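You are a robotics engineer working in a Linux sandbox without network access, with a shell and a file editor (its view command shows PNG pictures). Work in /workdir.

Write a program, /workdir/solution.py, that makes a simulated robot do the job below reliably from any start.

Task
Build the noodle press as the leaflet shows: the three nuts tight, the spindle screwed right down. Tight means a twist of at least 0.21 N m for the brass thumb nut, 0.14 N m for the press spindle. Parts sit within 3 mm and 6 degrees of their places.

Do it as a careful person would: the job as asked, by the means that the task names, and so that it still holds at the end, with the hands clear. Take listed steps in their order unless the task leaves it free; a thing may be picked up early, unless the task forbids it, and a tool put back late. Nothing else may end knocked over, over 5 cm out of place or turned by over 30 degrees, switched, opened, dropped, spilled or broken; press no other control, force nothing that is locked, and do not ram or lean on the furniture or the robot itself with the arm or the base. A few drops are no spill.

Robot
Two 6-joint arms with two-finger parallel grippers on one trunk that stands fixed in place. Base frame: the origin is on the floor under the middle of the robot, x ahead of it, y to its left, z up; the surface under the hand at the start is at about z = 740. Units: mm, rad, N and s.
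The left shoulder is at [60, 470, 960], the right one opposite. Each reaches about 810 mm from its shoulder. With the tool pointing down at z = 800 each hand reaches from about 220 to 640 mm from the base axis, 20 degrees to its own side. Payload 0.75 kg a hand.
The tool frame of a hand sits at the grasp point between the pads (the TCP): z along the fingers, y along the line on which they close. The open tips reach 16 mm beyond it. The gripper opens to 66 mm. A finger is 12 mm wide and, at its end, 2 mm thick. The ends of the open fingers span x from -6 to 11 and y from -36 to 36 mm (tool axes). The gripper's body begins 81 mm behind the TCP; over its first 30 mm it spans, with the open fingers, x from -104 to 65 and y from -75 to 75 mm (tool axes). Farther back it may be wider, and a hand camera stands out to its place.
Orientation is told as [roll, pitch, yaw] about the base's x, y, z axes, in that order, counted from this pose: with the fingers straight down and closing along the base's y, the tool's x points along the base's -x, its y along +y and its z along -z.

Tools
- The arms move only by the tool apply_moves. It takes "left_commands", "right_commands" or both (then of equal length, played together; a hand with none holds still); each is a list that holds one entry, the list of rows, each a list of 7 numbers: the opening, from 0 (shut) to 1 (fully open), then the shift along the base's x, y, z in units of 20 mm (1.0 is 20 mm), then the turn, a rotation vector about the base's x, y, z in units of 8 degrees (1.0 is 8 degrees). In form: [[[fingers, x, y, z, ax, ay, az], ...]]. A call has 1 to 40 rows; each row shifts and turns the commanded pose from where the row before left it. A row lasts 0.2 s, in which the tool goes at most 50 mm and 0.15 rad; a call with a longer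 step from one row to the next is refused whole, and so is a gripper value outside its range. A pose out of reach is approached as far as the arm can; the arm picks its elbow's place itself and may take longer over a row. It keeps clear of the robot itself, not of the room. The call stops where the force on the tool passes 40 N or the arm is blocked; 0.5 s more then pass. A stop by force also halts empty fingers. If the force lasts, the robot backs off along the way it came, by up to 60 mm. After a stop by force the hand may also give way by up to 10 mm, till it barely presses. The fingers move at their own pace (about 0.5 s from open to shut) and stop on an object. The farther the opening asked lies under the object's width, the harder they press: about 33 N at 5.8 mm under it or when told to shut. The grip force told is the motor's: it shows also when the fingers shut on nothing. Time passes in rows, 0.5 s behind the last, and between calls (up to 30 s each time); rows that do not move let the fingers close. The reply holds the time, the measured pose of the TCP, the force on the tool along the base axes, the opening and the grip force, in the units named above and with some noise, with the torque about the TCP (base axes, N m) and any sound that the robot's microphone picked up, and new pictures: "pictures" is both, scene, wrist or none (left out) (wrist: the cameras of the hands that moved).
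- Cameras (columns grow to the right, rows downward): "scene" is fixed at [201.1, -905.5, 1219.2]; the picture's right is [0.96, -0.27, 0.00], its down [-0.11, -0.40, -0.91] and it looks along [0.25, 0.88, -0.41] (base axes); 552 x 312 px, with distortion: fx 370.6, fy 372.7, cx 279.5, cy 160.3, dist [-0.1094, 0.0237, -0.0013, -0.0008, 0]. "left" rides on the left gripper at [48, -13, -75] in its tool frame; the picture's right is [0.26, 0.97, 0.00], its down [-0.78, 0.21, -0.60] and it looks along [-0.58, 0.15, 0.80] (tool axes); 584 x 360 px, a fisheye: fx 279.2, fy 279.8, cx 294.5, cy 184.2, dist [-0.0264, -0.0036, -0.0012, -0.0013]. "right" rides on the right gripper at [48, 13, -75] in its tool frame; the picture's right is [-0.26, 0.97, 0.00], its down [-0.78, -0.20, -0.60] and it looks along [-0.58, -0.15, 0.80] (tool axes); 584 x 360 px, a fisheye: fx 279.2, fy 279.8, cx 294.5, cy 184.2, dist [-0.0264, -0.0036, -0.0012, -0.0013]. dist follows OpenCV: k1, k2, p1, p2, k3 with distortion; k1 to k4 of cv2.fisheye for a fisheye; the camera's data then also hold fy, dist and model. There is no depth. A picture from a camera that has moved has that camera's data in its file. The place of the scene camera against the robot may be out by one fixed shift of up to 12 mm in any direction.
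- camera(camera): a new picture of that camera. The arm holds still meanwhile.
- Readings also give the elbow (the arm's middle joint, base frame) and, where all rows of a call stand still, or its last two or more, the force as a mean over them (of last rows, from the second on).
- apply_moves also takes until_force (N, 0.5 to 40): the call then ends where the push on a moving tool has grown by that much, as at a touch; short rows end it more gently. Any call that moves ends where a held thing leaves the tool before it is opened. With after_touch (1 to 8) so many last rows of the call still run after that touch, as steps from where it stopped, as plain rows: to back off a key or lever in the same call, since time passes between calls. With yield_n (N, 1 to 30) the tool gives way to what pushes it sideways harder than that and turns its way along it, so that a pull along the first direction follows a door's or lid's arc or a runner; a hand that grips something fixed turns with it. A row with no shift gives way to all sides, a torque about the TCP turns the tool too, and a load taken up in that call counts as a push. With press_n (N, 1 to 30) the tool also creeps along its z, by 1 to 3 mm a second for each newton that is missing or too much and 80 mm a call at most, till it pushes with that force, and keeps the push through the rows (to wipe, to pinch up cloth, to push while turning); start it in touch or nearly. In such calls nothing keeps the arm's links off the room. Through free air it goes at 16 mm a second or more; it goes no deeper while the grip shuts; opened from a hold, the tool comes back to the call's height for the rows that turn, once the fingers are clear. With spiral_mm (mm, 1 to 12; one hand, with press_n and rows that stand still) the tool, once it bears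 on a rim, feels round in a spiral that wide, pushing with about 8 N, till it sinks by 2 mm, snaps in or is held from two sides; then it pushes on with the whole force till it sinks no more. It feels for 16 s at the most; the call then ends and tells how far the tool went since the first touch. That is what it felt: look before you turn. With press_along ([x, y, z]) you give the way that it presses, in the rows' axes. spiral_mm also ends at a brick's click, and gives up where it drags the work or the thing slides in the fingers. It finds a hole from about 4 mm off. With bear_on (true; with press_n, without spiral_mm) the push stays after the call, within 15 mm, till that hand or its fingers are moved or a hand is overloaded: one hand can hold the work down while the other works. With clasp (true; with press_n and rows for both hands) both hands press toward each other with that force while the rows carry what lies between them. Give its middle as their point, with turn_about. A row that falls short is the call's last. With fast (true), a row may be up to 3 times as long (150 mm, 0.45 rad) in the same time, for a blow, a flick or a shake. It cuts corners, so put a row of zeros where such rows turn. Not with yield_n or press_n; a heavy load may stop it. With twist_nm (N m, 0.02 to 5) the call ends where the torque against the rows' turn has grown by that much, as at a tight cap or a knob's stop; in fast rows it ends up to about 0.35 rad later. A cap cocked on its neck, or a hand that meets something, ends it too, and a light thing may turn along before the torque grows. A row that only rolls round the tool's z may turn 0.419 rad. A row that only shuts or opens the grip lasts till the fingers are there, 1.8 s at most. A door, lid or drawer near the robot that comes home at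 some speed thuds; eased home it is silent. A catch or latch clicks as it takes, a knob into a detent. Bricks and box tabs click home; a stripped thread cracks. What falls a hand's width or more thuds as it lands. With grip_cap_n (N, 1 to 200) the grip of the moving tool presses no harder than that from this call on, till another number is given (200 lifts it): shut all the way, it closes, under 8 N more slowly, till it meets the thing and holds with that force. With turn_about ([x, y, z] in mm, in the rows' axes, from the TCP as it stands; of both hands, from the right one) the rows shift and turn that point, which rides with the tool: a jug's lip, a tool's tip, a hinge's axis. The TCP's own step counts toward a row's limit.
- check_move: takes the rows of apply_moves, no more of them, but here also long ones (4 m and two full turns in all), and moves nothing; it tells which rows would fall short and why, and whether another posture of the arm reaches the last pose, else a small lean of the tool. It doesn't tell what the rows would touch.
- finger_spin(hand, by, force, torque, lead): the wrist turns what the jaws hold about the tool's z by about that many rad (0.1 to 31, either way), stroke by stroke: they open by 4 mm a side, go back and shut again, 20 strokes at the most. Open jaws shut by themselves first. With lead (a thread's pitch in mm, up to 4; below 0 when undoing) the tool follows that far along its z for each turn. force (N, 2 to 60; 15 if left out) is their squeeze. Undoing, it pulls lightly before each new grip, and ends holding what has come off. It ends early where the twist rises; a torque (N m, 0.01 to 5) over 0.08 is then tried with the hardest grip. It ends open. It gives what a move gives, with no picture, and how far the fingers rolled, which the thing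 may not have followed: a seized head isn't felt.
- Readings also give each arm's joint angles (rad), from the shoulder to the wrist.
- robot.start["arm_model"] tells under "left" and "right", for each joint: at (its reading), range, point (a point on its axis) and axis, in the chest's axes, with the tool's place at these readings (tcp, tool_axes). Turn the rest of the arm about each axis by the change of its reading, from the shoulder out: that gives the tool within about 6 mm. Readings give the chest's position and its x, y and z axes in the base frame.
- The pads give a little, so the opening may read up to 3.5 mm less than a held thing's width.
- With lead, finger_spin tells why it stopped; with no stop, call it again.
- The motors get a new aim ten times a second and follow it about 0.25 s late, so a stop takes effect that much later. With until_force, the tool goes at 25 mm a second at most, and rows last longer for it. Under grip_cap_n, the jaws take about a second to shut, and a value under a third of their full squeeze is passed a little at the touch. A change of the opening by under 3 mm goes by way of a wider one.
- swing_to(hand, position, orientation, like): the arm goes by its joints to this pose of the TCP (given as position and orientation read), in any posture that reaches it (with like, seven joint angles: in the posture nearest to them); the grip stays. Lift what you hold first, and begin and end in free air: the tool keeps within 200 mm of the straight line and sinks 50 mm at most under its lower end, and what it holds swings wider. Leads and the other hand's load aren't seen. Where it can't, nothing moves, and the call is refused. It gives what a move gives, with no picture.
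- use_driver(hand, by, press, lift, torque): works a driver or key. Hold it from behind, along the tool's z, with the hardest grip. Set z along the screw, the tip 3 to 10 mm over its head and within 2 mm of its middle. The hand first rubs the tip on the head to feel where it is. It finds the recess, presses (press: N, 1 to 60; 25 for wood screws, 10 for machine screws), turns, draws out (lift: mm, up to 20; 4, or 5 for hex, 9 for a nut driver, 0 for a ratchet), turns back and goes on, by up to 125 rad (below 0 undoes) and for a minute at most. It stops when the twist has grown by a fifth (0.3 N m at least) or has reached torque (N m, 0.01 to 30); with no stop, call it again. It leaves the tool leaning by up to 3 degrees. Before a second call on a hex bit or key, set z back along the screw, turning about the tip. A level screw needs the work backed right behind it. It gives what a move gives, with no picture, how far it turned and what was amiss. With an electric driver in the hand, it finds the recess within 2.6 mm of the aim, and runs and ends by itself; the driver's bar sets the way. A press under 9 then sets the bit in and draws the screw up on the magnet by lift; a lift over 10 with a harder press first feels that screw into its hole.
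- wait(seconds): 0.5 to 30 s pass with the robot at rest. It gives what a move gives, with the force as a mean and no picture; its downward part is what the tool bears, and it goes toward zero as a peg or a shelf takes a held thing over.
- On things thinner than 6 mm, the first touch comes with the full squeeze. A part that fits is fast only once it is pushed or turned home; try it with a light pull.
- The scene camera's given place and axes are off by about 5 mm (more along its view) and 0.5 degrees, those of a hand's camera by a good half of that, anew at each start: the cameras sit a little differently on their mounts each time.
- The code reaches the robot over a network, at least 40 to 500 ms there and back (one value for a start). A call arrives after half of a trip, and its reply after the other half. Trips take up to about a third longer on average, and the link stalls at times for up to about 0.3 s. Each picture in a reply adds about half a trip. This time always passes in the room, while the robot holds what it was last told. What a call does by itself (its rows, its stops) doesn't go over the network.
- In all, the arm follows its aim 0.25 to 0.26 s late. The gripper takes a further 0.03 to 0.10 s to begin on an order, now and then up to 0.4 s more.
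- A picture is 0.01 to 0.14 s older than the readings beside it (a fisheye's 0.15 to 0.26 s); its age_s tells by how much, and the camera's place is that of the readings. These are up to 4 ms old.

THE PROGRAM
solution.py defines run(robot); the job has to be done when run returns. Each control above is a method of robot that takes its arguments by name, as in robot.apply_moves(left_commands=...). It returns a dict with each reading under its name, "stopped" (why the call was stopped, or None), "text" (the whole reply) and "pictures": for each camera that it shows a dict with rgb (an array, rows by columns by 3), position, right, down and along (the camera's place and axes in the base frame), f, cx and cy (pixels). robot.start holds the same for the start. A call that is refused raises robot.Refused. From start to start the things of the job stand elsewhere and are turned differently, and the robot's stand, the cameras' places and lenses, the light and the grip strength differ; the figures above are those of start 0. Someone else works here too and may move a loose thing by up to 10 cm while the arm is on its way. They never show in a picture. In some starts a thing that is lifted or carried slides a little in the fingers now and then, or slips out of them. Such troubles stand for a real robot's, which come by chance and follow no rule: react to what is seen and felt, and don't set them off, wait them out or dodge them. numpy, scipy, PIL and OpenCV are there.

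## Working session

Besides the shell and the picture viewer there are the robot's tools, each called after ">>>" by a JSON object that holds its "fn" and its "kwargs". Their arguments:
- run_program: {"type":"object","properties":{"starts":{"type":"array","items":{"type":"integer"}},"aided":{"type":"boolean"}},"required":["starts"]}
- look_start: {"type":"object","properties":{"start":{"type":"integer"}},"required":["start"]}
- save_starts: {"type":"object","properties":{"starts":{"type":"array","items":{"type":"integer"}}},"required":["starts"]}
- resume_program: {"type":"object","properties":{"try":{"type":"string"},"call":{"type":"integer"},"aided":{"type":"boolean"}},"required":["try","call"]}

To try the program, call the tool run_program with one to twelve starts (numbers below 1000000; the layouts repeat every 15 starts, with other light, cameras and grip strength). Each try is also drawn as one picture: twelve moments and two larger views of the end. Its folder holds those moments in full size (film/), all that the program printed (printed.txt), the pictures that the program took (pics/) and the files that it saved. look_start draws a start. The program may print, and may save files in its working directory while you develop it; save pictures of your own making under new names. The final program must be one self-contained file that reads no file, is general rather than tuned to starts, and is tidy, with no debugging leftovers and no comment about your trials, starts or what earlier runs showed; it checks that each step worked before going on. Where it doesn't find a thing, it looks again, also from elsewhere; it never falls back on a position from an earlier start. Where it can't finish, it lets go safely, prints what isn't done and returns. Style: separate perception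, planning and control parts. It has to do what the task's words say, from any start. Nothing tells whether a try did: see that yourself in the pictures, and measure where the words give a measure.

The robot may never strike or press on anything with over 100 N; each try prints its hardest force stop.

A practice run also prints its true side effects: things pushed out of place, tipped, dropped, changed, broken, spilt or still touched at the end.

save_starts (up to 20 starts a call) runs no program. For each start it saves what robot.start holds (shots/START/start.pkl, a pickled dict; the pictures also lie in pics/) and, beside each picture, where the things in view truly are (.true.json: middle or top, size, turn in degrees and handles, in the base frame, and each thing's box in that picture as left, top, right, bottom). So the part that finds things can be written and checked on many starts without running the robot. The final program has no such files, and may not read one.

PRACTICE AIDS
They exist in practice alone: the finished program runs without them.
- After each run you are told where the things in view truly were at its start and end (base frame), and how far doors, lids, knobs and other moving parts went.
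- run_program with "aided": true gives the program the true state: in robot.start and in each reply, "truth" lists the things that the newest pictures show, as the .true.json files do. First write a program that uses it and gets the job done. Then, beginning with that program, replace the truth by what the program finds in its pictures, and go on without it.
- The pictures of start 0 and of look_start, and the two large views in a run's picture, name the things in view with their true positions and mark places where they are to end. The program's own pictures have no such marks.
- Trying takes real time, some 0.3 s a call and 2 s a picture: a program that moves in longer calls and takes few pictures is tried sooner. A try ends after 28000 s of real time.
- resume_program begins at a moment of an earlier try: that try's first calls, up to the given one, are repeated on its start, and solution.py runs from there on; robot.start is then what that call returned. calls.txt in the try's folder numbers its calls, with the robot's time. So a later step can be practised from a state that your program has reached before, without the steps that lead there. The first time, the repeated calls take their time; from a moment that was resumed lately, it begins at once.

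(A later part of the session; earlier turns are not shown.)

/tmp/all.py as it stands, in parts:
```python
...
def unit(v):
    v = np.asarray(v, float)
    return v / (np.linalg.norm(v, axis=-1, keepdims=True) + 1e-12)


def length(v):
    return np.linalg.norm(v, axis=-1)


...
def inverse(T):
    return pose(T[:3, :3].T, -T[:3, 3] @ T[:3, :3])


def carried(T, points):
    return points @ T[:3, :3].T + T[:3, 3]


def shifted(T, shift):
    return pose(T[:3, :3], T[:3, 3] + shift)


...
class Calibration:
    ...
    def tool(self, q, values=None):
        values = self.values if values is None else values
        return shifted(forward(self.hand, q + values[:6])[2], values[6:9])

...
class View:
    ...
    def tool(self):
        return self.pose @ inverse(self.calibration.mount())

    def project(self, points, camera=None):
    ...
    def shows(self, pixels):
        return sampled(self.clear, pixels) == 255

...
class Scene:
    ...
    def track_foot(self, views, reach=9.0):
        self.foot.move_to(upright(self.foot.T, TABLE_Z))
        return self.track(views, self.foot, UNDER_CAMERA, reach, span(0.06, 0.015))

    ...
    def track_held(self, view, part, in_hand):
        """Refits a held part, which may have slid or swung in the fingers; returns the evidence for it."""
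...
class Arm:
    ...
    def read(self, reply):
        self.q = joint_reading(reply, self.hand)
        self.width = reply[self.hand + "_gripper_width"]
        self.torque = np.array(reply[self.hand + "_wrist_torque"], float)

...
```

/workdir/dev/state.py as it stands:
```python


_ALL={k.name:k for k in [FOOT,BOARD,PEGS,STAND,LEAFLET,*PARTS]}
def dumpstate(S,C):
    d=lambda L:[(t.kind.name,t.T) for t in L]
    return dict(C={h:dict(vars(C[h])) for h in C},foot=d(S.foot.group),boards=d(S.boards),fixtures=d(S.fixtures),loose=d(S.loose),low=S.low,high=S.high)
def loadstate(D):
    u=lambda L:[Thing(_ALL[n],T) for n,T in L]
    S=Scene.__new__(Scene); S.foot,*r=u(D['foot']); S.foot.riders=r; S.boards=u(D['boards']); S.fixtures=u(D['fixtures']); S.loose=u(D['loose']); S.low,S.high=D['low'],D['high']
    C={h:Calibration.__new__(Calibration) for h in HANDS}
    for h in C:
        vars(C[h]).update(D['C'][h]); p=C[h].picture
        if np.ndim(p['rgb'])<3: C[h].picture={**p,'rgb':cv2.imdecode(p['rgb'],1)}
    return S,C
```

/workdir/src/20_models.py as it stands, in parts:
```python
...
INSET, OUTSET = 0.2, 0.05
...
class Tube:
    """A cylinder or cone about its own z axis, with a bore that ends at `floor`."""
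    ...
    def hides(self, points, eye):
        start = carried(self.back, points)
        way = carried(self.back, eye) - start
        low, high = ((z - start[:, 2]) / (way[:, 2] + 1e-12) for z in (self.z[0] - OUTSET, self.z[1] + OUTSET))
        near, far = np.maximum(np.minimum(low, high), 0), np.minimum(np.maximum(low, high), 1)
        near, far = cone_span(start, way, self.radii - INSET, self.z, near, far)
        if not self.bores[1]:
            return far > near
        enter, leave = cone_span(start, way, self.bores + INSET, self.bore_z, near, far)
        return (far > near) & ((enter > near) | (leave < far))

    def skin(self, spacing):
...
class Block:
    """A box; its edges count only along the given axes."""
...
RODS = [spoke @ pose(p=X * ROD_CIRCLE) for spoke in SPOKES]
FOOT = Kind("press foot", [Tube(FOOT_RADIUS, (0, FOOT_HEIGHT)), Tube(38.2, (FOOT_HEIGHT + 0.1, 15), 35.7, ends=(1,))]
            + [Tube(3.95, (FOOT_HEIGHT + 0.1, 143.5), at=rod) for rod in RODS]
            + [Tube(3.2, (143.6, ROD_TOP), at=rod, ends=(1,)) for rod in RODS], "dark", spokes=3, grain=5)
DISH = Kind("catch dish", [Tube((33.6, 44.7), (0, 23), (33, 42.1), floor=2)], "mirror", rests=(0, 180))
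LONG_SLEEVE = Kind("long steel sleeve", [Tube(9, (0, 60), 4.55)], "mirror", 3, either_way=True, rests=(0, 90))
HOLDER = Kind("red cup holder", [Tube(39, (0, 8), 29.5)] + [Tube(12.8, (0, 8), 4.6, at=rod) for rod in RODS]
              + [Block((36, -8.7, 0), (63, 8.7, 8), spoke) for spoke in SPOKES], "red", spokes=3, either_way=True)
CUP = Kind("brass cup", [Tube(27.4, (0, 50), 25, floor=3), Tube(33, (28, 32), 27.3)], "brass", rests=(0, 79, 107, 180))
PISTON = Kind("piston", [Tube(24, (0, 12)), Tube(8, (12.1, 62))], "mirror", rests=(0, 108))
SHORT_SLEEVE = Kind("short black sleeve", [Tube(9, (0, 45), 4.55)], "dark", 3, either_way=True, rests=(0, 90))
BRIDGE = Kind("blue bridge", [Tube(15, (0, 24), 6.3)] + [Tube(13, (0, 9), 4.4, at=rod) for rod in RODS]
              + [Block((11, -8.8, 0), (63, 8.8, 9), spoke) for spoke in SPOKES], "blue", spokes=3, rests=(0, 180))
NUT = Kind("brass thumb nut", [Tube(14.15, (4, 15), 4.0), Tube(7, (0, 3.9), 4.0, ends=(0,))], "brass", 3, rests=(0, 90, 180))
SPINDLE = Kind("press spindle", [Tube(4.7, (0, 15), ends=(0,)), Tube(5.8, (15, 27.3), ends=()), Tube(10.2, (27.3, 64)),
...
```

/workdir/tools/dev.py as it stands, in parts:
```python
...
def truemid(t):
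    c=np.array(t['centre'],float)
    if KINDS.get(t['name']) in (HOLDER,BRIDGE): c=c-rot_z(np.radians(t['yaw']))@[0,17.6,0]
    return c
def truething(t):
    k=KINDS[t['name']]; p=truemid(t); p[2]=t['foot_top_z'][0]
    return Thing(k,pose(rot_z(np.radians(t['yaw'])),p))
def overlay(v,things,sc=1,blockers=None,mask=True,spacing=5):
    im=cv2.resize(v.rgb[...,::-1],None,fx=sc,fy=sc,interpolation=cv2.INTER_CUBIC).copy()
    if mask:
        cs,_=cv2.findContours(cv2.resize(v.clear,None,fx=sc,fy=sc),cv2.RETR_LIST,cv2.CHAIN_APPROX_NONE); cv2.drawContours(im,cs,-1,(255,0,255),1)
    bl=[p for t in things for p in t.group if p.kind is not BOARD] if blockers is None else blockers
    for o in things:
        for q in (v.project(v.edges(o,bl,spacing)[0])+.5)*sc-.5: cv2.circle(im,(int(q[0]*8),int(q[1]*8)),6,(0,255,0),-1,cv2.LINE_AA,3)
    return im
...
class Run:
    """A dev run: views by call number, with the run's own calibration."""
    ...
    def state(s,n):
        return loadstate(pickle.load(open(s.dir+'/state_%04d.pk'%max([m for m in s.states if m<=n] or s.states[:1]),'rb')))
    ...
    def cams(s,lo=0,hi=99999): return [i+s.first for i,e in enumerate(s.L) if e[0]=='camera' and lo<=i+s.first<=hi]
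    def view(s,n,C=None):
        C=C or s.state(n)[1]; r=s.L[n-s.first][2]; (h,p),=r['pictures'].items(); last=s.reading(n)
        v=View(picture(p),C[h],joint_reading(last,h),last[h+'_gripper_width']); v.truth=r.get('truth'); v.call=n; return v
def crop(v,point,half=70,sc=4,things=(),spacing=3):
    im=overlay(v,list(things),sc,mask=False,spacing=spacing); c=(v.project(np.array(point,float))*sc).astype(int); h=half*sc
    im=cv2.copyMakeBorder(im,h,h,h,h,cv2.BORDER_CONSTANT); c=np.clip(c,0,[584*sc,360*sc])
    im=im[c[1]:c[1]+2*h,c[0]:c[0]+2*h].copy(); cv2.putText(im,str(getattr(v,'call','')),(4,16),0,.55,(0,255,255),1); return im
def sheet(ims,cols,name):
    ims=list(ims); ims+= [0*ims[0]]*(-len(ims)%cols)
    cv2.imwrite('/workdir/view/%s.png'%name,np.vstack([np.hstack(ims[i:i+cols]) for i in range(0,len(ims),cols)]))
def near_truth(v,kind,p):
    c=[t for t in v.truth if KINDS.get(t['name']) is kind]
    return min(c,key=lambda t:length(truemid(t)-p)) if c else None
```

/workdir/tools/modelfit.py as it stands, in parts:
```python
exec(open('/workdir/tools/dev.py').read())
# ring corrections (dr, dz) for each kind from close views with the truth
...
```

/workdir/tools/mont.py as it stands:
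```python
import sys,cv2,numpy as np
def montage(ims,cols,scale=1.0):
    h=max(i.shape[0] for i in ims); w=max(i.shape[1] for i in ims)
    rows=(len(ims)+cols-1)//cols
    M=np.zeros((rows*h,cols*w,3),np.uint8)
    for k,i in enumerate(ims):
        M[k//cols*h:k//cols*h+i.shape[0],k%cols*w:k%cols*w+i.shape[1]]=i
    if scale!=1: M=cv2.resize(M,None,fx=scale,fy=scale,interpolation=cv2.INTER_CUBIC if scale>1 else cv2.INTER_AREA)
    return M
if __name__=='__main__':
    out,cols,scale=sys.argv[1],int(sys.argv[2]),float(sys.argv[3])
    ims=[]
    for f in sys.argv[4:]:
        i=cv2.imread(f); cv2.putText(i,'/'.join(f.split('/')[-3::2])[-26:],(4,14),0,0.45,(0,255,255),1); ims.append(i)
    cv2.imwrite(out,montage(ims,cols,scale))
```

```bash
cd /workdir && python - <<'EOF'
p='/workdir/src/20_models.py'; s=open(p).read()
for a,b in [("Tube((33.6, 44.7), (0, 23), (33, 42.1), floor=2)","Tube((33.9, 44.9), (0, 23), (32.9, 42.3), floor=2.4)"),
("[Tube(39, (0, 8), 29.5)] + [Tube(12.8, (0, 8), 4.6, at=rod)","[Tube(39.2, (0, 8), 29.7)] + [Tube(13, (0, 8), 4.7, at=rod)"),
("Block((36, -8.7, 0), (63, 8.7, 8), spoke)","Block((36, -8.8, 0), (63, 8.8, 8), spoke)"),
("[Tube(27.4, (0, 50), 25, floor=3), Tube(33, (28, 32), 27.3)]","[Tube(27.7, (0, 50), 25.4, floor=3), Tube(33.3, (28, 32), 27.65)]"),
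("Tube(24, (0, 12))","Tube(24.55, (0, 12))"),
("[Tube(15, (0, 24), 6.3)] + [Tube(13, (0, 9), 4.4, at=rod)","[Tube(15.15, (0, 24), 6.3)] + [Tube(13.1, (0, 9), 4.5, at=rod)"),
("Block((11, -8.8, 0), (63, 8.8, 9), spoke)","Block((11, -8.9, 0), (63, 8.9, 9), spoke)"),
("Tube(14.15, (4, 15), 4.0), Tube(7, (0, 3.9), 4.0, ends=(0,))","Tube(14.25, (4, 15), 4.15), Tube(7, (0, 3.9), 4.15, ends=(0,))"),
("Tube(9, (0, 60), 4.55)","Tube(9.05, (0, 60), 4.6)"),("Tube(9, (0, 45), 4.55)","Tube(9.05, (0, 45), 4.6)")]:
    assert a in s,a; s=s.replace(a,b)
open(p,'w').write(s)
EOF
cat > /tmp/a.py <<'EOF'
exec(open('/workdir/tools/dev.py').read())
ims=[]
for name,n in (('015_start47',111),('015_start47',317),('015_start55',480),('015_start55',609),('015_start55',701),('015_start54',253)):
    R=Run(name); S,C=R.state(n); v=R.view(n,C); im=overlay(v,[S.foot],1,spacing=8); cv2.putText(im,str(n),(4,16),0,.55,(0,255,255),1); ims.append(im)
sheet(ims,2,'a')
EOF
OPENBLAS_NUM_THREADS=1 python /tmp/a.py; python tools/tr.py 015_start55 425-545 | grep -v -e state | cut -c1-110
```

```text
425 1018s track 0.76 bridge (544.4,-385.7,762.6) t0.0 err(4.2,0.2,0.6) t0
425 1018s track 0.63 cup (307.8,-256.6,776.1) t0.0 err(2.8,-0.6,1.1) t0
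425 1018s track 0.78 dish (452.9,-291.2,762.1) t0.0 err(3.9,-0.2,1.1) t0
425 1018s CARRY right dish (452.9,-291.2,762.1) t0.0 err(3.9,-0.2,1.1) t0 lean 25>24 w3 to (388,-32,753) drop 
428 1031s track 0.75 dish (452,-292.2,762.3) t0.0 err(3,-1.2,1.3) t0
432 1040s close True w2.7 miss (-0.8,0.8,-1.7)(0.3,0.1,0)
435 1052s held 0.69 dish (392.4,-36.3,918.8) t2.4 err(3.4,-0.3,0.8) t2 slid (3.2,0.9,-3.3)(0,1.8,0.6)
435 1052s track 0.66 foot (387.1,-31.1,814.4) t0.3 err(4.1,-0.1,0.4) t0
435 1052s seat gap (-5.9,5.1,-154.4)(0.4,2.5,0) miss (0.9,-1.6,-1)(0.2,-0.6,0.2) w2.3
437 1055s held 0.65 dish (388.8,-30.4,917.2) t0.2 err(3.8,-0.4,1.2) t1 slid (-0.1,0,0)(-0.1,-0.1,0)
437 1055s track 0.65 foot (386.4,-30.7,814.4) t0.6 err(3.4,0.3,0.4) t0
437 1055s seat gap (-2,-0.8,-152.8)(-0.3,-0.4,0) miss (0.2,-0.3,0.7)(0,-0.1,0) w2.3
438 1060s enter
439 1060s held 0.64 dish (386.8,-29.5,783.1) t0.8 err(3.8,-0.5,1.1) t1 slid (0,-0.1,0.2)(0.1,0.1,0)
439 1060s track 0.48 foot (389,-31.9,814.4) t0.6 err(6,-0.9,0.4) t0
439 1060s seat gap (2,-3,-18.6)(-0.4,0.8,0) miss (-1.5,0.5,0.8)(0.3,-0.1,0) w2.3
441 1063s held 0.62 dish (390.8,-31.4,782.7) t0.5 err(3.8,-0.4,0.7) t1 slid (0,0,-0.1)(0,-0.1,0)
441 1063s track 0.47 foot (388.9,-32,814.4) t0.6 err(5.9,-1,0.4) t0
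441 1063s seat gap (-1.8,-1.1,-18.3)(-0.1,0.1,0) miss (0.6,0.2,-0.1)(0,-0.1,0.2) w2.3
447 1075s held 0.59 dish (389.4,-30.3,766.5) t1.5 err(4.4,-0.3,1.5) t1 slid (-0.1,-0.6,-0.8)(1.5,0.1,-0.1)
447 1075s track 0.64 foot (385.9,-32.2,814.4) t0.5 err(2.9,-1.2,0.4) t0
447 1075s seat gap (-3.1,-1.8,-2.1)(-0.6,0.7,0) miss (-1,1.1,6)(0.1,-0.2,0.1) w2.3
447 1075s wiggle, miss (-1,1.1,6)(0.1,-0.2,0.1)
449 1081s held 0.67 dish (392.4,-26.1,768.1) t2.9 err(3.4,-1.1,1.1) t3 slid (-0.3,-0.1,-0.8)(0.7,-0.4,0)
449 1081s track 0.52 foot (388.8,-31.9,814.8) t0.7 err(5.8,-0.9,0.8) t0
449 1081s seat gap (-3.9,-7,-3.4)(-2.9,1.8,0) miss (2.5,5.7,6.2)(0.6,-0.9,0.2) w2.7
449 1081s wiggle, miss (2.5,5.7,6.2)(0.6,-0.9,0.2)
451 1084s held 0.63 dish (390.1,-32.1,780.7) t0.9 err(4.1,-1.1,0.7) t1 slid (0.2,0.8,1.6)(-2.4,-0.2,-0.1)
451 1084s track 0.47 foot (387.8,-32.4,813.7) t0.3 err(4.8,-1.4,-0.3) t0
451 1084s seat gap (-2,0,-17)(0.9,-0.6,0) miss (-0.4,-0.2,-1.5)(-0.3,0.1,-0.2) w2.3
455 1092s held 0.59 dish (389.3,-30.1,766.1) t1.5 err(4.3,-0.1,1.1) t1 slid (-0.2,-0.5,0)(1,0,-0.1)
455 1092s track 0.63 foot (388.4,-32,814.8) t0.3 err(5.4,-1,0.8) t0
455 1092s seat gap (-0.9,-2.4,-1.3)(-1.4,0.9,0) miss (-0.1,1,7)(0.2,-0.1,0.2) w2.3
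455 1092s entered
456 1094s let go, miss (0.4,2.3,5.8)(0.3,-0.3,0.1) w2.3
459 1097s track 0.56 foot (387.9,-32.6,815.1) t0.1 err(4.9,-1.6,1.1) t0
459 1097s seated 0.69 dish (387.8,-30.3,765.3) t0.6 err(3.8,-0.3,1.3) t0 gap (0,2.4,0.2)(0.6,-0.2,0)
459 1097s CARRY left long (428,407.5,780) t0.0 err(2,3.5,0) t0 lean 12>12 w18 to (418,31,753) drop 15
462 1111s track 0.54 long (428.3,407.2,781.5) t0.0 err(2.3,3.2,1.5) t0
465 1118s close True w17.2 miss (-1.4,0.5,-0.2)(-0.2,-0.5,0.2)
466 1124s enter
467 1124s held 0.55 long (418,29.9,939.3) t0.8 err(2,2.9,1.3) t1 slid (-1.4,-0.5,0)(0.6,0.9,-0.1)
467 1124s track 0.73 foot (386,-29.8,814.1) t0.3 err(3,1.2,0.1) t0
467 1124s seat gap (0.1,3.4,-156.4)(-0.1,-0.6,0) miss (-1,0.3,3.5)(0.2,-0.4,-0.3) w17.2
470 1129s held 0.58 long (418,32.6,933.6) t0.6 err(3,2.6,1.6) t1 slid (-0.1,0.1,0.1)(-0.1,0,0)
470 1129s track 0.76 foot (385.3,-29,814.1) t0.4 err(2.3,2,0.1) t0
470 1129s seat gap (-1.2,1.6,-150.6)(-0.2,-0.1,0) miss (0,-0.1,-1.5)(0.2,0.2,0.1) w17.2
476 1142s held 0.54 long (416.6,33.6,907.6) t1.0 err(2.6,2.6,1.6) t1 slid (0.8,0.1,-0.3)(-0.1,1,0.1)
476 1142s track 0.78 foot (385.4,-29.1,814.5) t0.4 err(2.4,1.9,0.5) t0
476 1142s seat gap (0.4,0.3,-124.2)(-0.6,-0.3,0) miss (0,0.2,2.1)(-0.3,-0.1,0) w17.2
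476 1142s entered
477 1146s let go, miss (-0.3,0.3,2.8)(0,0.1,0.1) w17.2
480 1149s track 0.75 foot (386,-30.2,814.8) t0.6 err(3,0.8,0.8) t0
480 1149s seated 0.45 long (416.5,34.3,784.5) t0.1 err(2.5,2.3,1.5) t0 gap (-3.2,3,1.5)(0.5,0.2,0)
480 1149s !! SETBACK the long does not sit in its place
480 1149s RECOVER [387.9 -32.6 815.1]
491 1173s track 0.68 foot (386.1,-30.9,813.8) t0.1 err(3.1,0.1,-0.2) t0
491 1173s track 0.52 short (290.3,102.4,763.3) t0.0 err(3.3,-0.6,1.3) t0
491 1173s track 0.43 long (417.5,31.5,783) t0.1 err(3.5,-0.5,0) t0
491 1173s track 0.56 spindle (476.1,-156.2,781.9) t0.0 err(4.1,-0.2,-0.1) t0
491 1173s CARRY left long (369,358.1,780) t0.0 err(2,3.1,0) t0 lean 12>12 w18 to (316,-35,752) drop 15
494 1189s track 0.51 long (369.3,357.9,781.6) t0.0 err(2.3,2.9,1.6) t0
497 1195s close True w16.8 miss (-1.2,0,-0.2)(0,-0.1,0)
498 1202s enter
499 1202s held 0.48 long (316.2,-37.9,935.1) t0.3 err(2.2,2.1,1.1) t0 slid (-1.8,-0.5,-0.4)(0.5,0.4,-0.1)
499 1202s track 0.74 foot (386.6,-29.3,815.3) t0.6 err(3.6,1.7,1.3) t0
499 1202s seat gap (-0.3,2.9,-150.6)(-0.4,0.3,0) miss (-0.5,-0.8,0)(0,-0.2,-0.1) w16.8
502 1207s held 0.49 long (316.4,-35.3,936) t0.7 err(2.4,2.7,2) t1 slid (0,0,-0.1)(0,0,0)
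502 1207s track 0.74 foot (386.3,-29.4,815.6) t0.6 err(3.3,1.6,1.6) t0
502 1207s seat gap (-0.7,0.6,-151.1)(0.1,0,0) miss (-0.4,-0.9,-1.2)(0,0.1,0) w16.8
505 1213s held 0.47 long (318,-37,920.2) t3.4 err(2,3,1.2) t4 slid (3.7,0.3,-1.4)(-0.4,5,0.1)
505 1213s track 0.73 foot (386.7,-29.4,815.3) t0.7 err(3.7,1.6,1.3) t0
505 1213s seat gap (-1.3,0.7,-135.6)(-3.1,-1.3,0) miss (1.6,-2.8,12.8)(-1.4,-0.8,-0.2) w16.8
505 1213s wiggle, miss (1.6,-2.8,12.8)(-1.4,-0.8,-0.2)
507 1219s held 0.51 long (315.6,-33.2,903.8) t3.0 err(1.6,2.8,1.8) t3 slid (-1.6,0.2,0.4)(-0.2,-2.1,0)
507 1219s track 0.75 foot (386.7,-29.1,815.7) t1.0 err(3.7,1.9,1.7) t0
507 1219s seat gap (0.6,-2.9,-118.4)(-2.7,-0.7,0) miss (-0.8,0.8,-3.9)(-0.1,0.2,-0.3) w16.8
507 1219s wiggle, miss (-0.8,0.8,-3.9)(-0.1,0.2,-0.3)
509 1223s held 0.46 long (316.8,-33.6,939.5) t2.2 err(1.8,2.4,1.5) t2 slid (-0.6,0,0.2)(0,-0.7,0)
509 1223s track 0.73 foot (386.6,-29.2,815.2) t0.5 err(3.6,1.8,1.2) t0
509 1223s seat gap (-0.4,-1.9,-155.3)(-2.1,-0.8,0) miss (0.2,0.5,1.8)(-0.1,0.1,0) w16.8
511 1225s held 0.50 long (316.8,-34.1,936.7) t0.6 err(1.8,2.9,1.7) t0 slid (0,0,0)(0,0,0)
511 1225s track 0.73 foot (386.7,-29.5,815.3) t0.6 err(3.7,1.5,1.3) t0
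511 1225s seat gap (-0.7,-0.6,-152.2)(0,0,0) miss (-0.2,0,0.1)(0.1,0.2,0) w16.8
517 1238s held 0.43 long (315.2,-32.1,911.1) t0.6 err(1.2,3.9,4.1) t1 slid (1.2,-0.3,-2.5)(0.1,-0.2,0)
517 1238s track 0.75 foot (386.8,-29.2,815.5) t0.9 err(3.8,1.8,1.5) t0
517 1238s seat gap (0.6,-2.5,-126)(0.2,0.4,0) miss (-0.7,0.9,2.1)(0.1,0,0) w16.8
517 1238s entered
518 1242s let go, miss (-2.3,3.4,-1.2)(0.6,0.2,-0.2) w16.8
521 1246s track 0.67 foot (386.2,-29.1,815.5) t0.3 err(3.2,1.9,1.5) t0
521 1246s seated 0.38 long (314.3,-32.7,785.1) t0.0 err(2.3,2.3,2.1) t0 gap (-1.3,1.9,0.7)(0.2,-0.3,0)
521 1246s CARRY left long (298.7,292.6,780) t0.0 err(1.7,2.6,0) t0 lean 12>12 w18 to (416,34,754) drop 30
523 1257s track 0.50 long (299.5,292.6,781.5) t0.0 err(2.5,2.6,1.5) t0
526 1263s close True w17.2 miss (0.6,0.9,-1.5)(0,-0.1,0.2)
527 1270s enter
528 1270s held 0.56 long (416.5,35.1,936) t0.7 err(2.5,3.1,2) t1 slid (0.7,-0.2,-2.4)(0.2,0.3,-0.1)
528 1270s track 0.77 foot (384.9,-29.1,814.7) t0.4 err(1.9,1.9,0.7) t0
528 1270s seat gap (0.4,-0.9,-152.3)(0,-0.7,0) miss (1,0.3,-2.3)(0.3,0.1,0) w17.2
534 1283s held 0.56 long (416.1,33.7,909.9) t0.8 err(2.1,2.7,1.9) t1 slid (0.1,0,-0.5)(-0.2,-0.1,0)
534 1283s track 0.80 foot (385.6,-30.8,815.4) t1.1 err(2.6,0.2,1.4) t0
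534 1283s seat gap (3.2,-1.7,-124.7)(0.5,0.2,0) miss (0.3,1,3.6)(0,-0.2,0.2) w17.2
534 1283s wiggle, miss (0.3,1,3.6)(0,-0.2,0.2)
536 1289s held 0.56 long (415.2,34.9,895.6) t0.3 err(2.2,2.9,1.6) t0 slid (-1.1,0,0.5)(0.1,-1.4,0)
536 1289s track 0.82 foot (385.5,-30.8,815.7) t1.0 err(2.5,0.2,1.7) t0
536 1289s seat gap (4.3,-2.9,-110.1)(0.9,0,0) miss (-0.4,2.2,-10.8)(1,0.5,0) w17.2
536 1289s wiggle, miss (-0.4,2.2,-10.8)(1,0.5,0)
538 1293s held 0.55 long (416.2,33.4,930.1) t0.7 err(2.2,3.4,1.1) t1 slid (-0.1,0.1,0.2)(-0.1,0.1,0)
538 1293s track 0.80 foot (385.7,-30.3,815.2) t0.9 err(2.7,0.7,1.2) t0
538 1293s seat gap (2.5,-0.4,-145.4)(1,0.1,0) miss (0.2,0.9,-6)(0.4,0.2,0.2) w17.2
541 1298s held 0.57 long (416.4,29.5,936.1) t0.8 err(2.4,2.5,1.1) t1 slid (0,0,0)(0,0,0)
541 1298s track 0.78 foot (385.6,-30,815.1) t0.6 err(2.6,1,1.1) t0
541 1298s seat gap (1.9,3,-152)(-0.3,0.1,0) miss (-0.9,-0.5,-1.1)(-0.1,0,-0.1) w17.2
544 1303s held 0.54 long (416.7,31.9,934.2) t0.7 err(1.7,2.9,1.2) t1 slid (0,0,0.1)(0,0,0)
544 1303s track 0.79 foot (385.7,-30.2,815.2) t0.8 err(2.7,0.8,1.2) t0
544 1303s seat gap (2.1,0.6,-149.6)(0,-0.1,0) miss (0.1,0.5,-2.4)(0.3,0.3,0) w17.2
```

View /workdir/view/a.png

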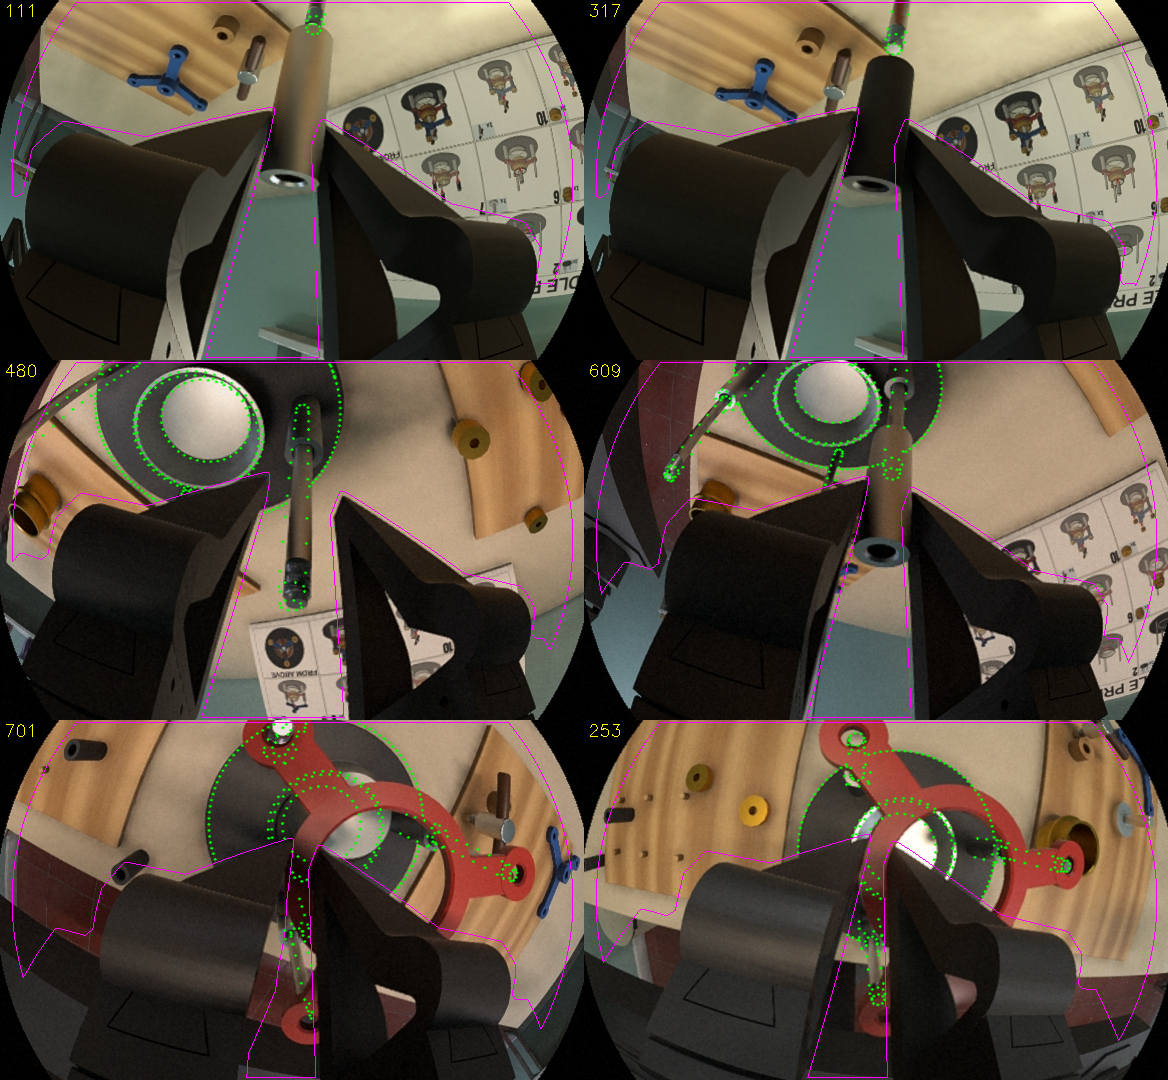

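```bash
cd /workdir && cat > /tmp/a.py <<'EOF'
exec(open('/workdir/tools/dev.py').read())
ims=[]
for name,n in (('015_start55',439),('015_start51',96)):
    R=Run(name); S,C=R.state(n); v=R.view(n,C); t=near_truth(v,DISH,v.eye)
    d=[p for p in S.loose if p.kind is DISH][0]; d.T=shifted(truething(t).T,S.foot.middle-truemid(near_truth(v,FOOT,v.eye))); S.track_held(v,d,inverse(v.tool)@d.T); print(S.track_foot([v]))
    ims.append(overlay(v,[S.foot],2,S.things,mask=False,spacing=8)[:440])
R=Run('015_start55'); c=[]
for n,k in ((480,0),(467,0),(528,0),(544,0)):
    S,C=R.state(n); v=R.view(n,C); S.foot.riders=[]; S.track_foot([v]); p=min((carried(S.foot.T@r,Z*142) for r in RODS),key=lambda p:length(p-v.tool[:3,3]))
    c.append(cv2.resize(crop(v,p,30,5,[S.foot] if n==480 else []),(292,292)))
ims.append(np.hstack(c)); cv2.imwrite('view/a.png',np.vstack(ims))
EOF
OPENBLAS_NUM_THREADS=1 python /tmp/a.py
```

```text
0.4858107197027957
0.5290185547565287
```

View /workdir/view/a.png

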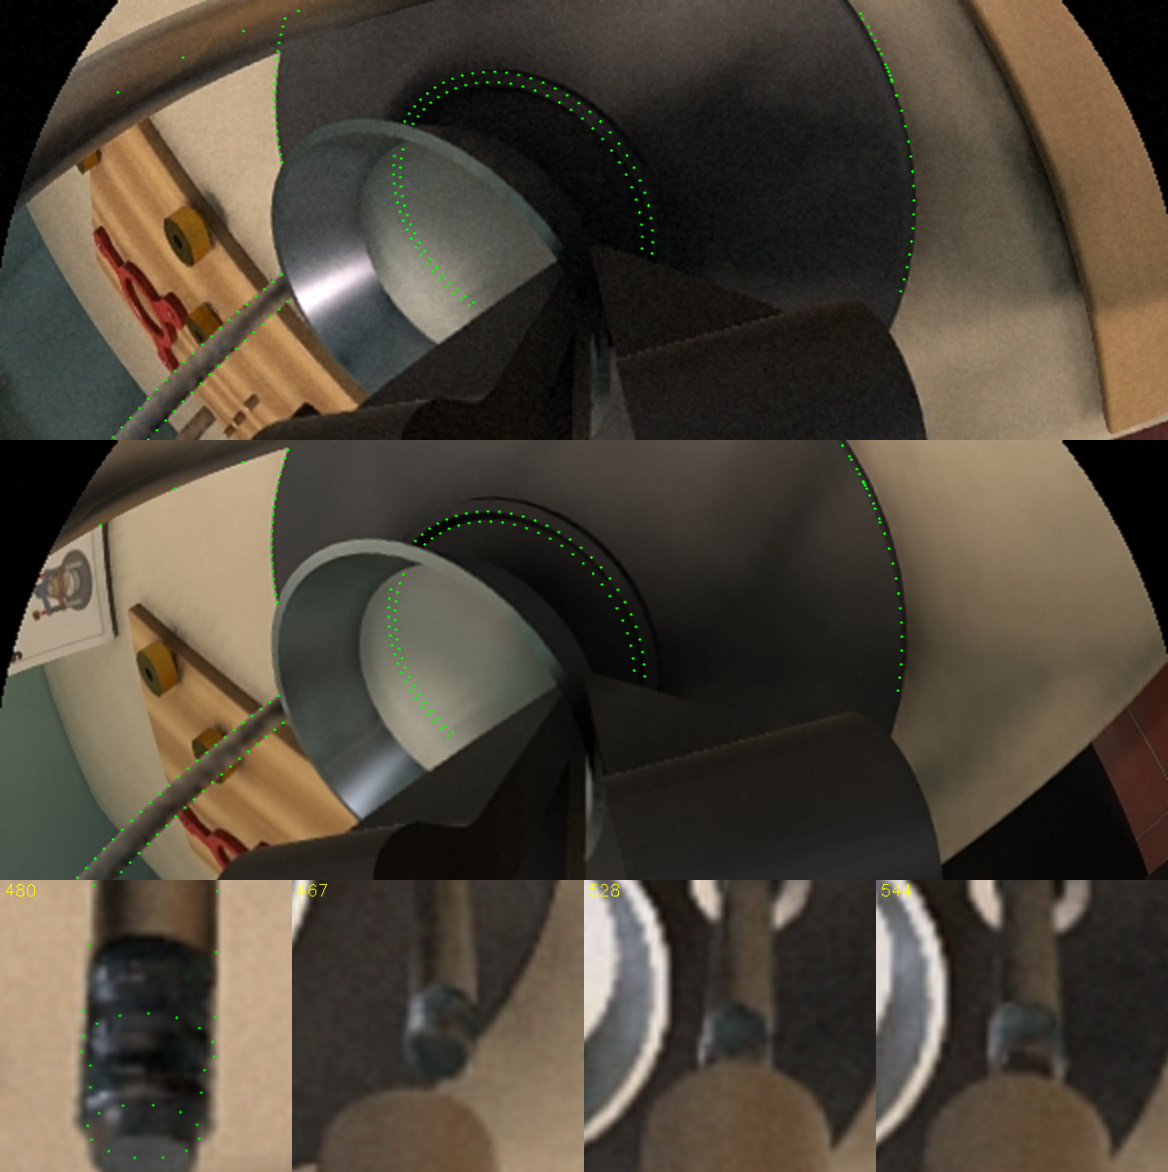

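```bash
cd /workdir && python - <<'EOF'
p='/workdir/src/20_models.py'; s=open(p).read()
a='''        return (far > near) & ((enter > near) | (leave < far))
'''
b='''        lowest = start[:, 2] + np.minimum(near * way[:, 2], far * way[:, 2])
        floored = lowest < self.bore_z[0] - INSET if self.bore_z[0] > self.z[0] else False
        return (far > near) & ((enter > near) | (leave < far) | floored)
'''
assert a in s; s=s.replace(a,b); open(p,'w').write(s)
EOF
cat > /tmp/a.py <<'EOF'
exec(open('/workdir/tools/dev.py').read())
out=[]; Rs={n:Run(n) for n in ('015_start51','015_start47','015_start55','015_start54')}
for name,R in Rs.items():
  for n in R.cams(R.states[3]):
    r=R.L[n][2]; (h,p),=r['pictures'].items(); eye=np.array(p['position'])
    for t in r['truth']:
        if 'foot' in t['name']:
          for k,rod in enumerate(RODS):
            c=carried(truething(t).T@rod,Z*143); d=c-eye
            if unit(d)@p['along']>.72 and length(d)<170: out.append((length(d)/150+1.6*abs(unit(d)[2]),name,n,c))
out.sort(key=lambda o:o[0]); ims=[]; seen=[]
for s,name,n,c in out:
    if any(name==a and abs(n-b)<25 for a,b in seen): continue
    R=Rs[name]; S,C=R.state(n); v=R.view(n,C); S.foot.riders=[p for p in S.foot.riders if p.kind is not DISH]
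    if not v.shows(v.project(c)) or S.track_foot([v])<.5: continue
    p=min((carried(S.foot.T@r,Z*140) for r in RODS),key=lambda p:length(p-c))
    if not v.shows(v.project(p+Z*9)): continue
    seen.append((name,n)); ims.append(crop(v,p,36,4,[S.foot],4))
    if len(ims)==12: break
sheet(ims,4,'a')
EOF
OPENBLAS_NUM_THREADS=1 python /tmp/a.py
```

```text
(no output)
```

View /workdir/view/a.png

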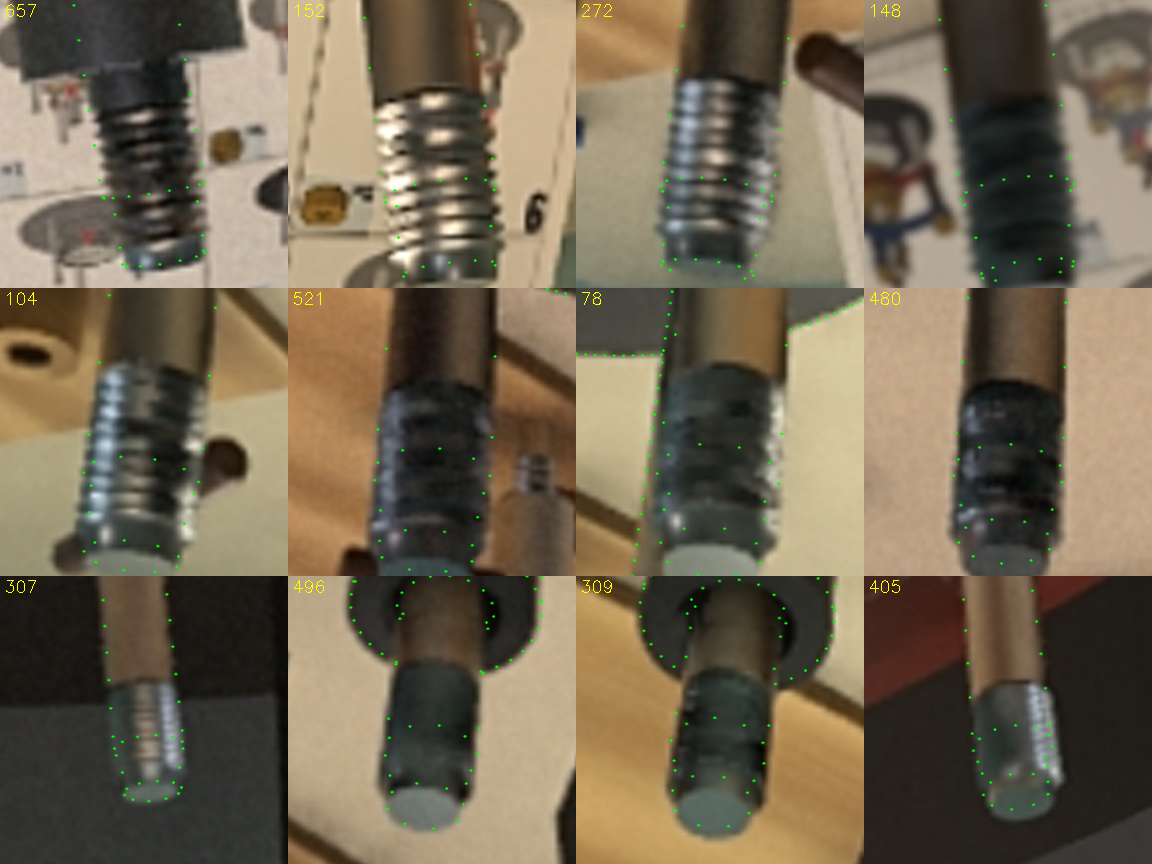

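```bash
cd /workdir && cat > /tmp/a.py <<'EOF'
exec(open('/workdir/tools/dev.py').read())
np.set_printoptions(precision=0)
for name,h,lo,hi in (('015_start51','right',46,54),('015_start54','right',46,49),('015_start54','right',62,72),('015_start55','right',46,56)):
    R=Run(name); print(name); cmd=0
    for n in range(lo,hi):
        k,a,r=R.L[n]
        if k!='apply_moves' or h+'_commands' not in a: continue
        rows=np.array(a[h+'_commands'][0]); cmd=cmd+rows[:,1:4].sum(0)*20
        print(n,len(rows),cmd,np.array(r[h+'_position']),np.degrees(r[h+'_orientation']),np.array(r[h+'_contact_force']),r[h+'_gripper_width'],r[h+'_grasp_force'],(r['stopped'] or '')[:20])
EOF
OPENBLAS_NUM_THREADS=1 python /tmp/a.py
```

```text
015_start51
46 8 [ -1.  -0. -91.] [378. -87. 841.] [-3.  2. 52.] [-1. -0.  2.] 40.0 0.1 
47 1 [ -1.  -0. -91.] [379. -87. 841.] [-3.  2. 52.] [ 1. -1.  5.] 7.6 25.6 
48 8 [-36.  25. -84.] [378. -87. 841.] [-4.  2. 49.] [ 9. -6.  5.] 7.8 25.9 
49 12 [-89.  70. -86.] [327. -43. 840.] [-5.  2. 49.] [  4. -14.   3.] 7.9 25.9 
50 6 [-111.   83.  -86.] [313. -31. 841.] [-5.  2. 48.] [  8. -12.   2.] 7.9 25.7 
51 3 [-109.   82.  -84.] [312. -30. 841.] [-5.  2. 48.] [  7. -12.  -2.] 7.9 25.6 
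52 11 [-67.  59. -84.] [312. -30. 840.] [-3.  2. 52.] [ 1.  2. -0.] 7.6 25.8 
53 1 [-67.  59. -84.] [312. -30. 840.] [-3.  2. 52.] [0. 1. 0.] 39.8 0.1 
015_start54
46 8 [  1.  -1. -91.] [432. -41. 846.] [  4. -12.  43.] [-0.  1.  2.] 39.8 0.0 
47 1 [  1.  -1. -91.] [432. -41. 846.] [  4. -12.  43.] [ 1. -1.  5.] 7.7 26.2 
48 11 [-58.  -9. -83.] [387. -63. 842.] [  4. -12.  41.] [-2. -1.  2.] 0.0 20.8 stopped in row 11 (r
015_start54
62 8 [  1.  -0. -92.] [409. -45. 844.] [ 4. -1. 53.] [0. 0. 2.] 39.8 0.0 
63 1 [  1.  -0. -92.] [406. -43. 842.] [ 4. -1. 53.] [0. 1. 5.] 7.7 25.6 
64 9 [-49.  -4. -83.] [378. -59. 842.] [ 4. -2. 51.] [12.  7. -4.] 7.7 25.7 
65 11 [-110.   -3.  -86.] [335. -69. 843.] [ 3. -1. 48.] [16.  3. -2.] 7.7 26.1 
66 8 [-146.    3.  -86.] [303. -63. 843.] [ 2. -1. 48.] [16.  1. -2.] 7.9 26.3 
67 3 [-143.    6.  -90.] [302. -62. 842.] [ 2. -1. 48.] [ 9. -7. -2.] 7.9 26.4 
68 11 [-104.  -14.  -89.] [302. -62. 843.] [ 4. -0. 52.] [-1.  0.  0.] 7.7 25.7 
69 1 [-104.  -14.  -89.] [303. -61. 843.] [ 4. -0. 52.] [ 1.  2. -0.] 39.8 0.0 
70 8 [-105.  -14.    3.] [302. -63. 925.] [ 4. -0. 53.] [ 2.  0. -2.] 39.8 0.1 
015_start55
46 9 [ 1. -3.  1.] [430. -63. 920.] [ -0. -11.  57.] [ 1.  2. -1.] 40.2 0.2 
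47 8 [ 2. -3.  4.] [431. -63. 922.] [ -0. -12.  57.] [ 1.  2. -1.] 40.2 0.1 
48 8 [  1.  -3. -87.] [431. -62. 846.] [  0. -12.  57.] [1. 1. 2.] 40.2 0.1 
49 1 [  1.  -3. -87.] [430. -62. 845.] [  0. -12.  58.] [1. 2. 5.] 7.8 32.8 
50 9 [-44.  -1. -78.] [406. -74. 845.] [ -1. -13.  55.] [13.  6. -4.] 7.8 33.5 
51 11 [-104.   10.  -79.] [360. -72. 844.] [ -1. -13.  54.] [12. -1. -1.] 7.8 33.0 
52 7 [-136.   19.  -80.] [332. -64. 844.] [ -1. -13.  54.] [14. -1. -2.] 7.8 32.7 
53 3 [-133.   22.  -83.] [330. -63. 845.] [ -1. -13.  54.] [ 9. -7. -2.] 7.8 32.7 
54 11 [-98.  -1. -82.] [330. -63. 845.] [ -0. -12.  57.] [-0.  1. -2.] 7.8 33.0 
55 1 [-98.  -1. -82.] [330. -63. 845.] [ -0. -12.  57.] [-0.  0. -1.] 39.8 0.1 
```

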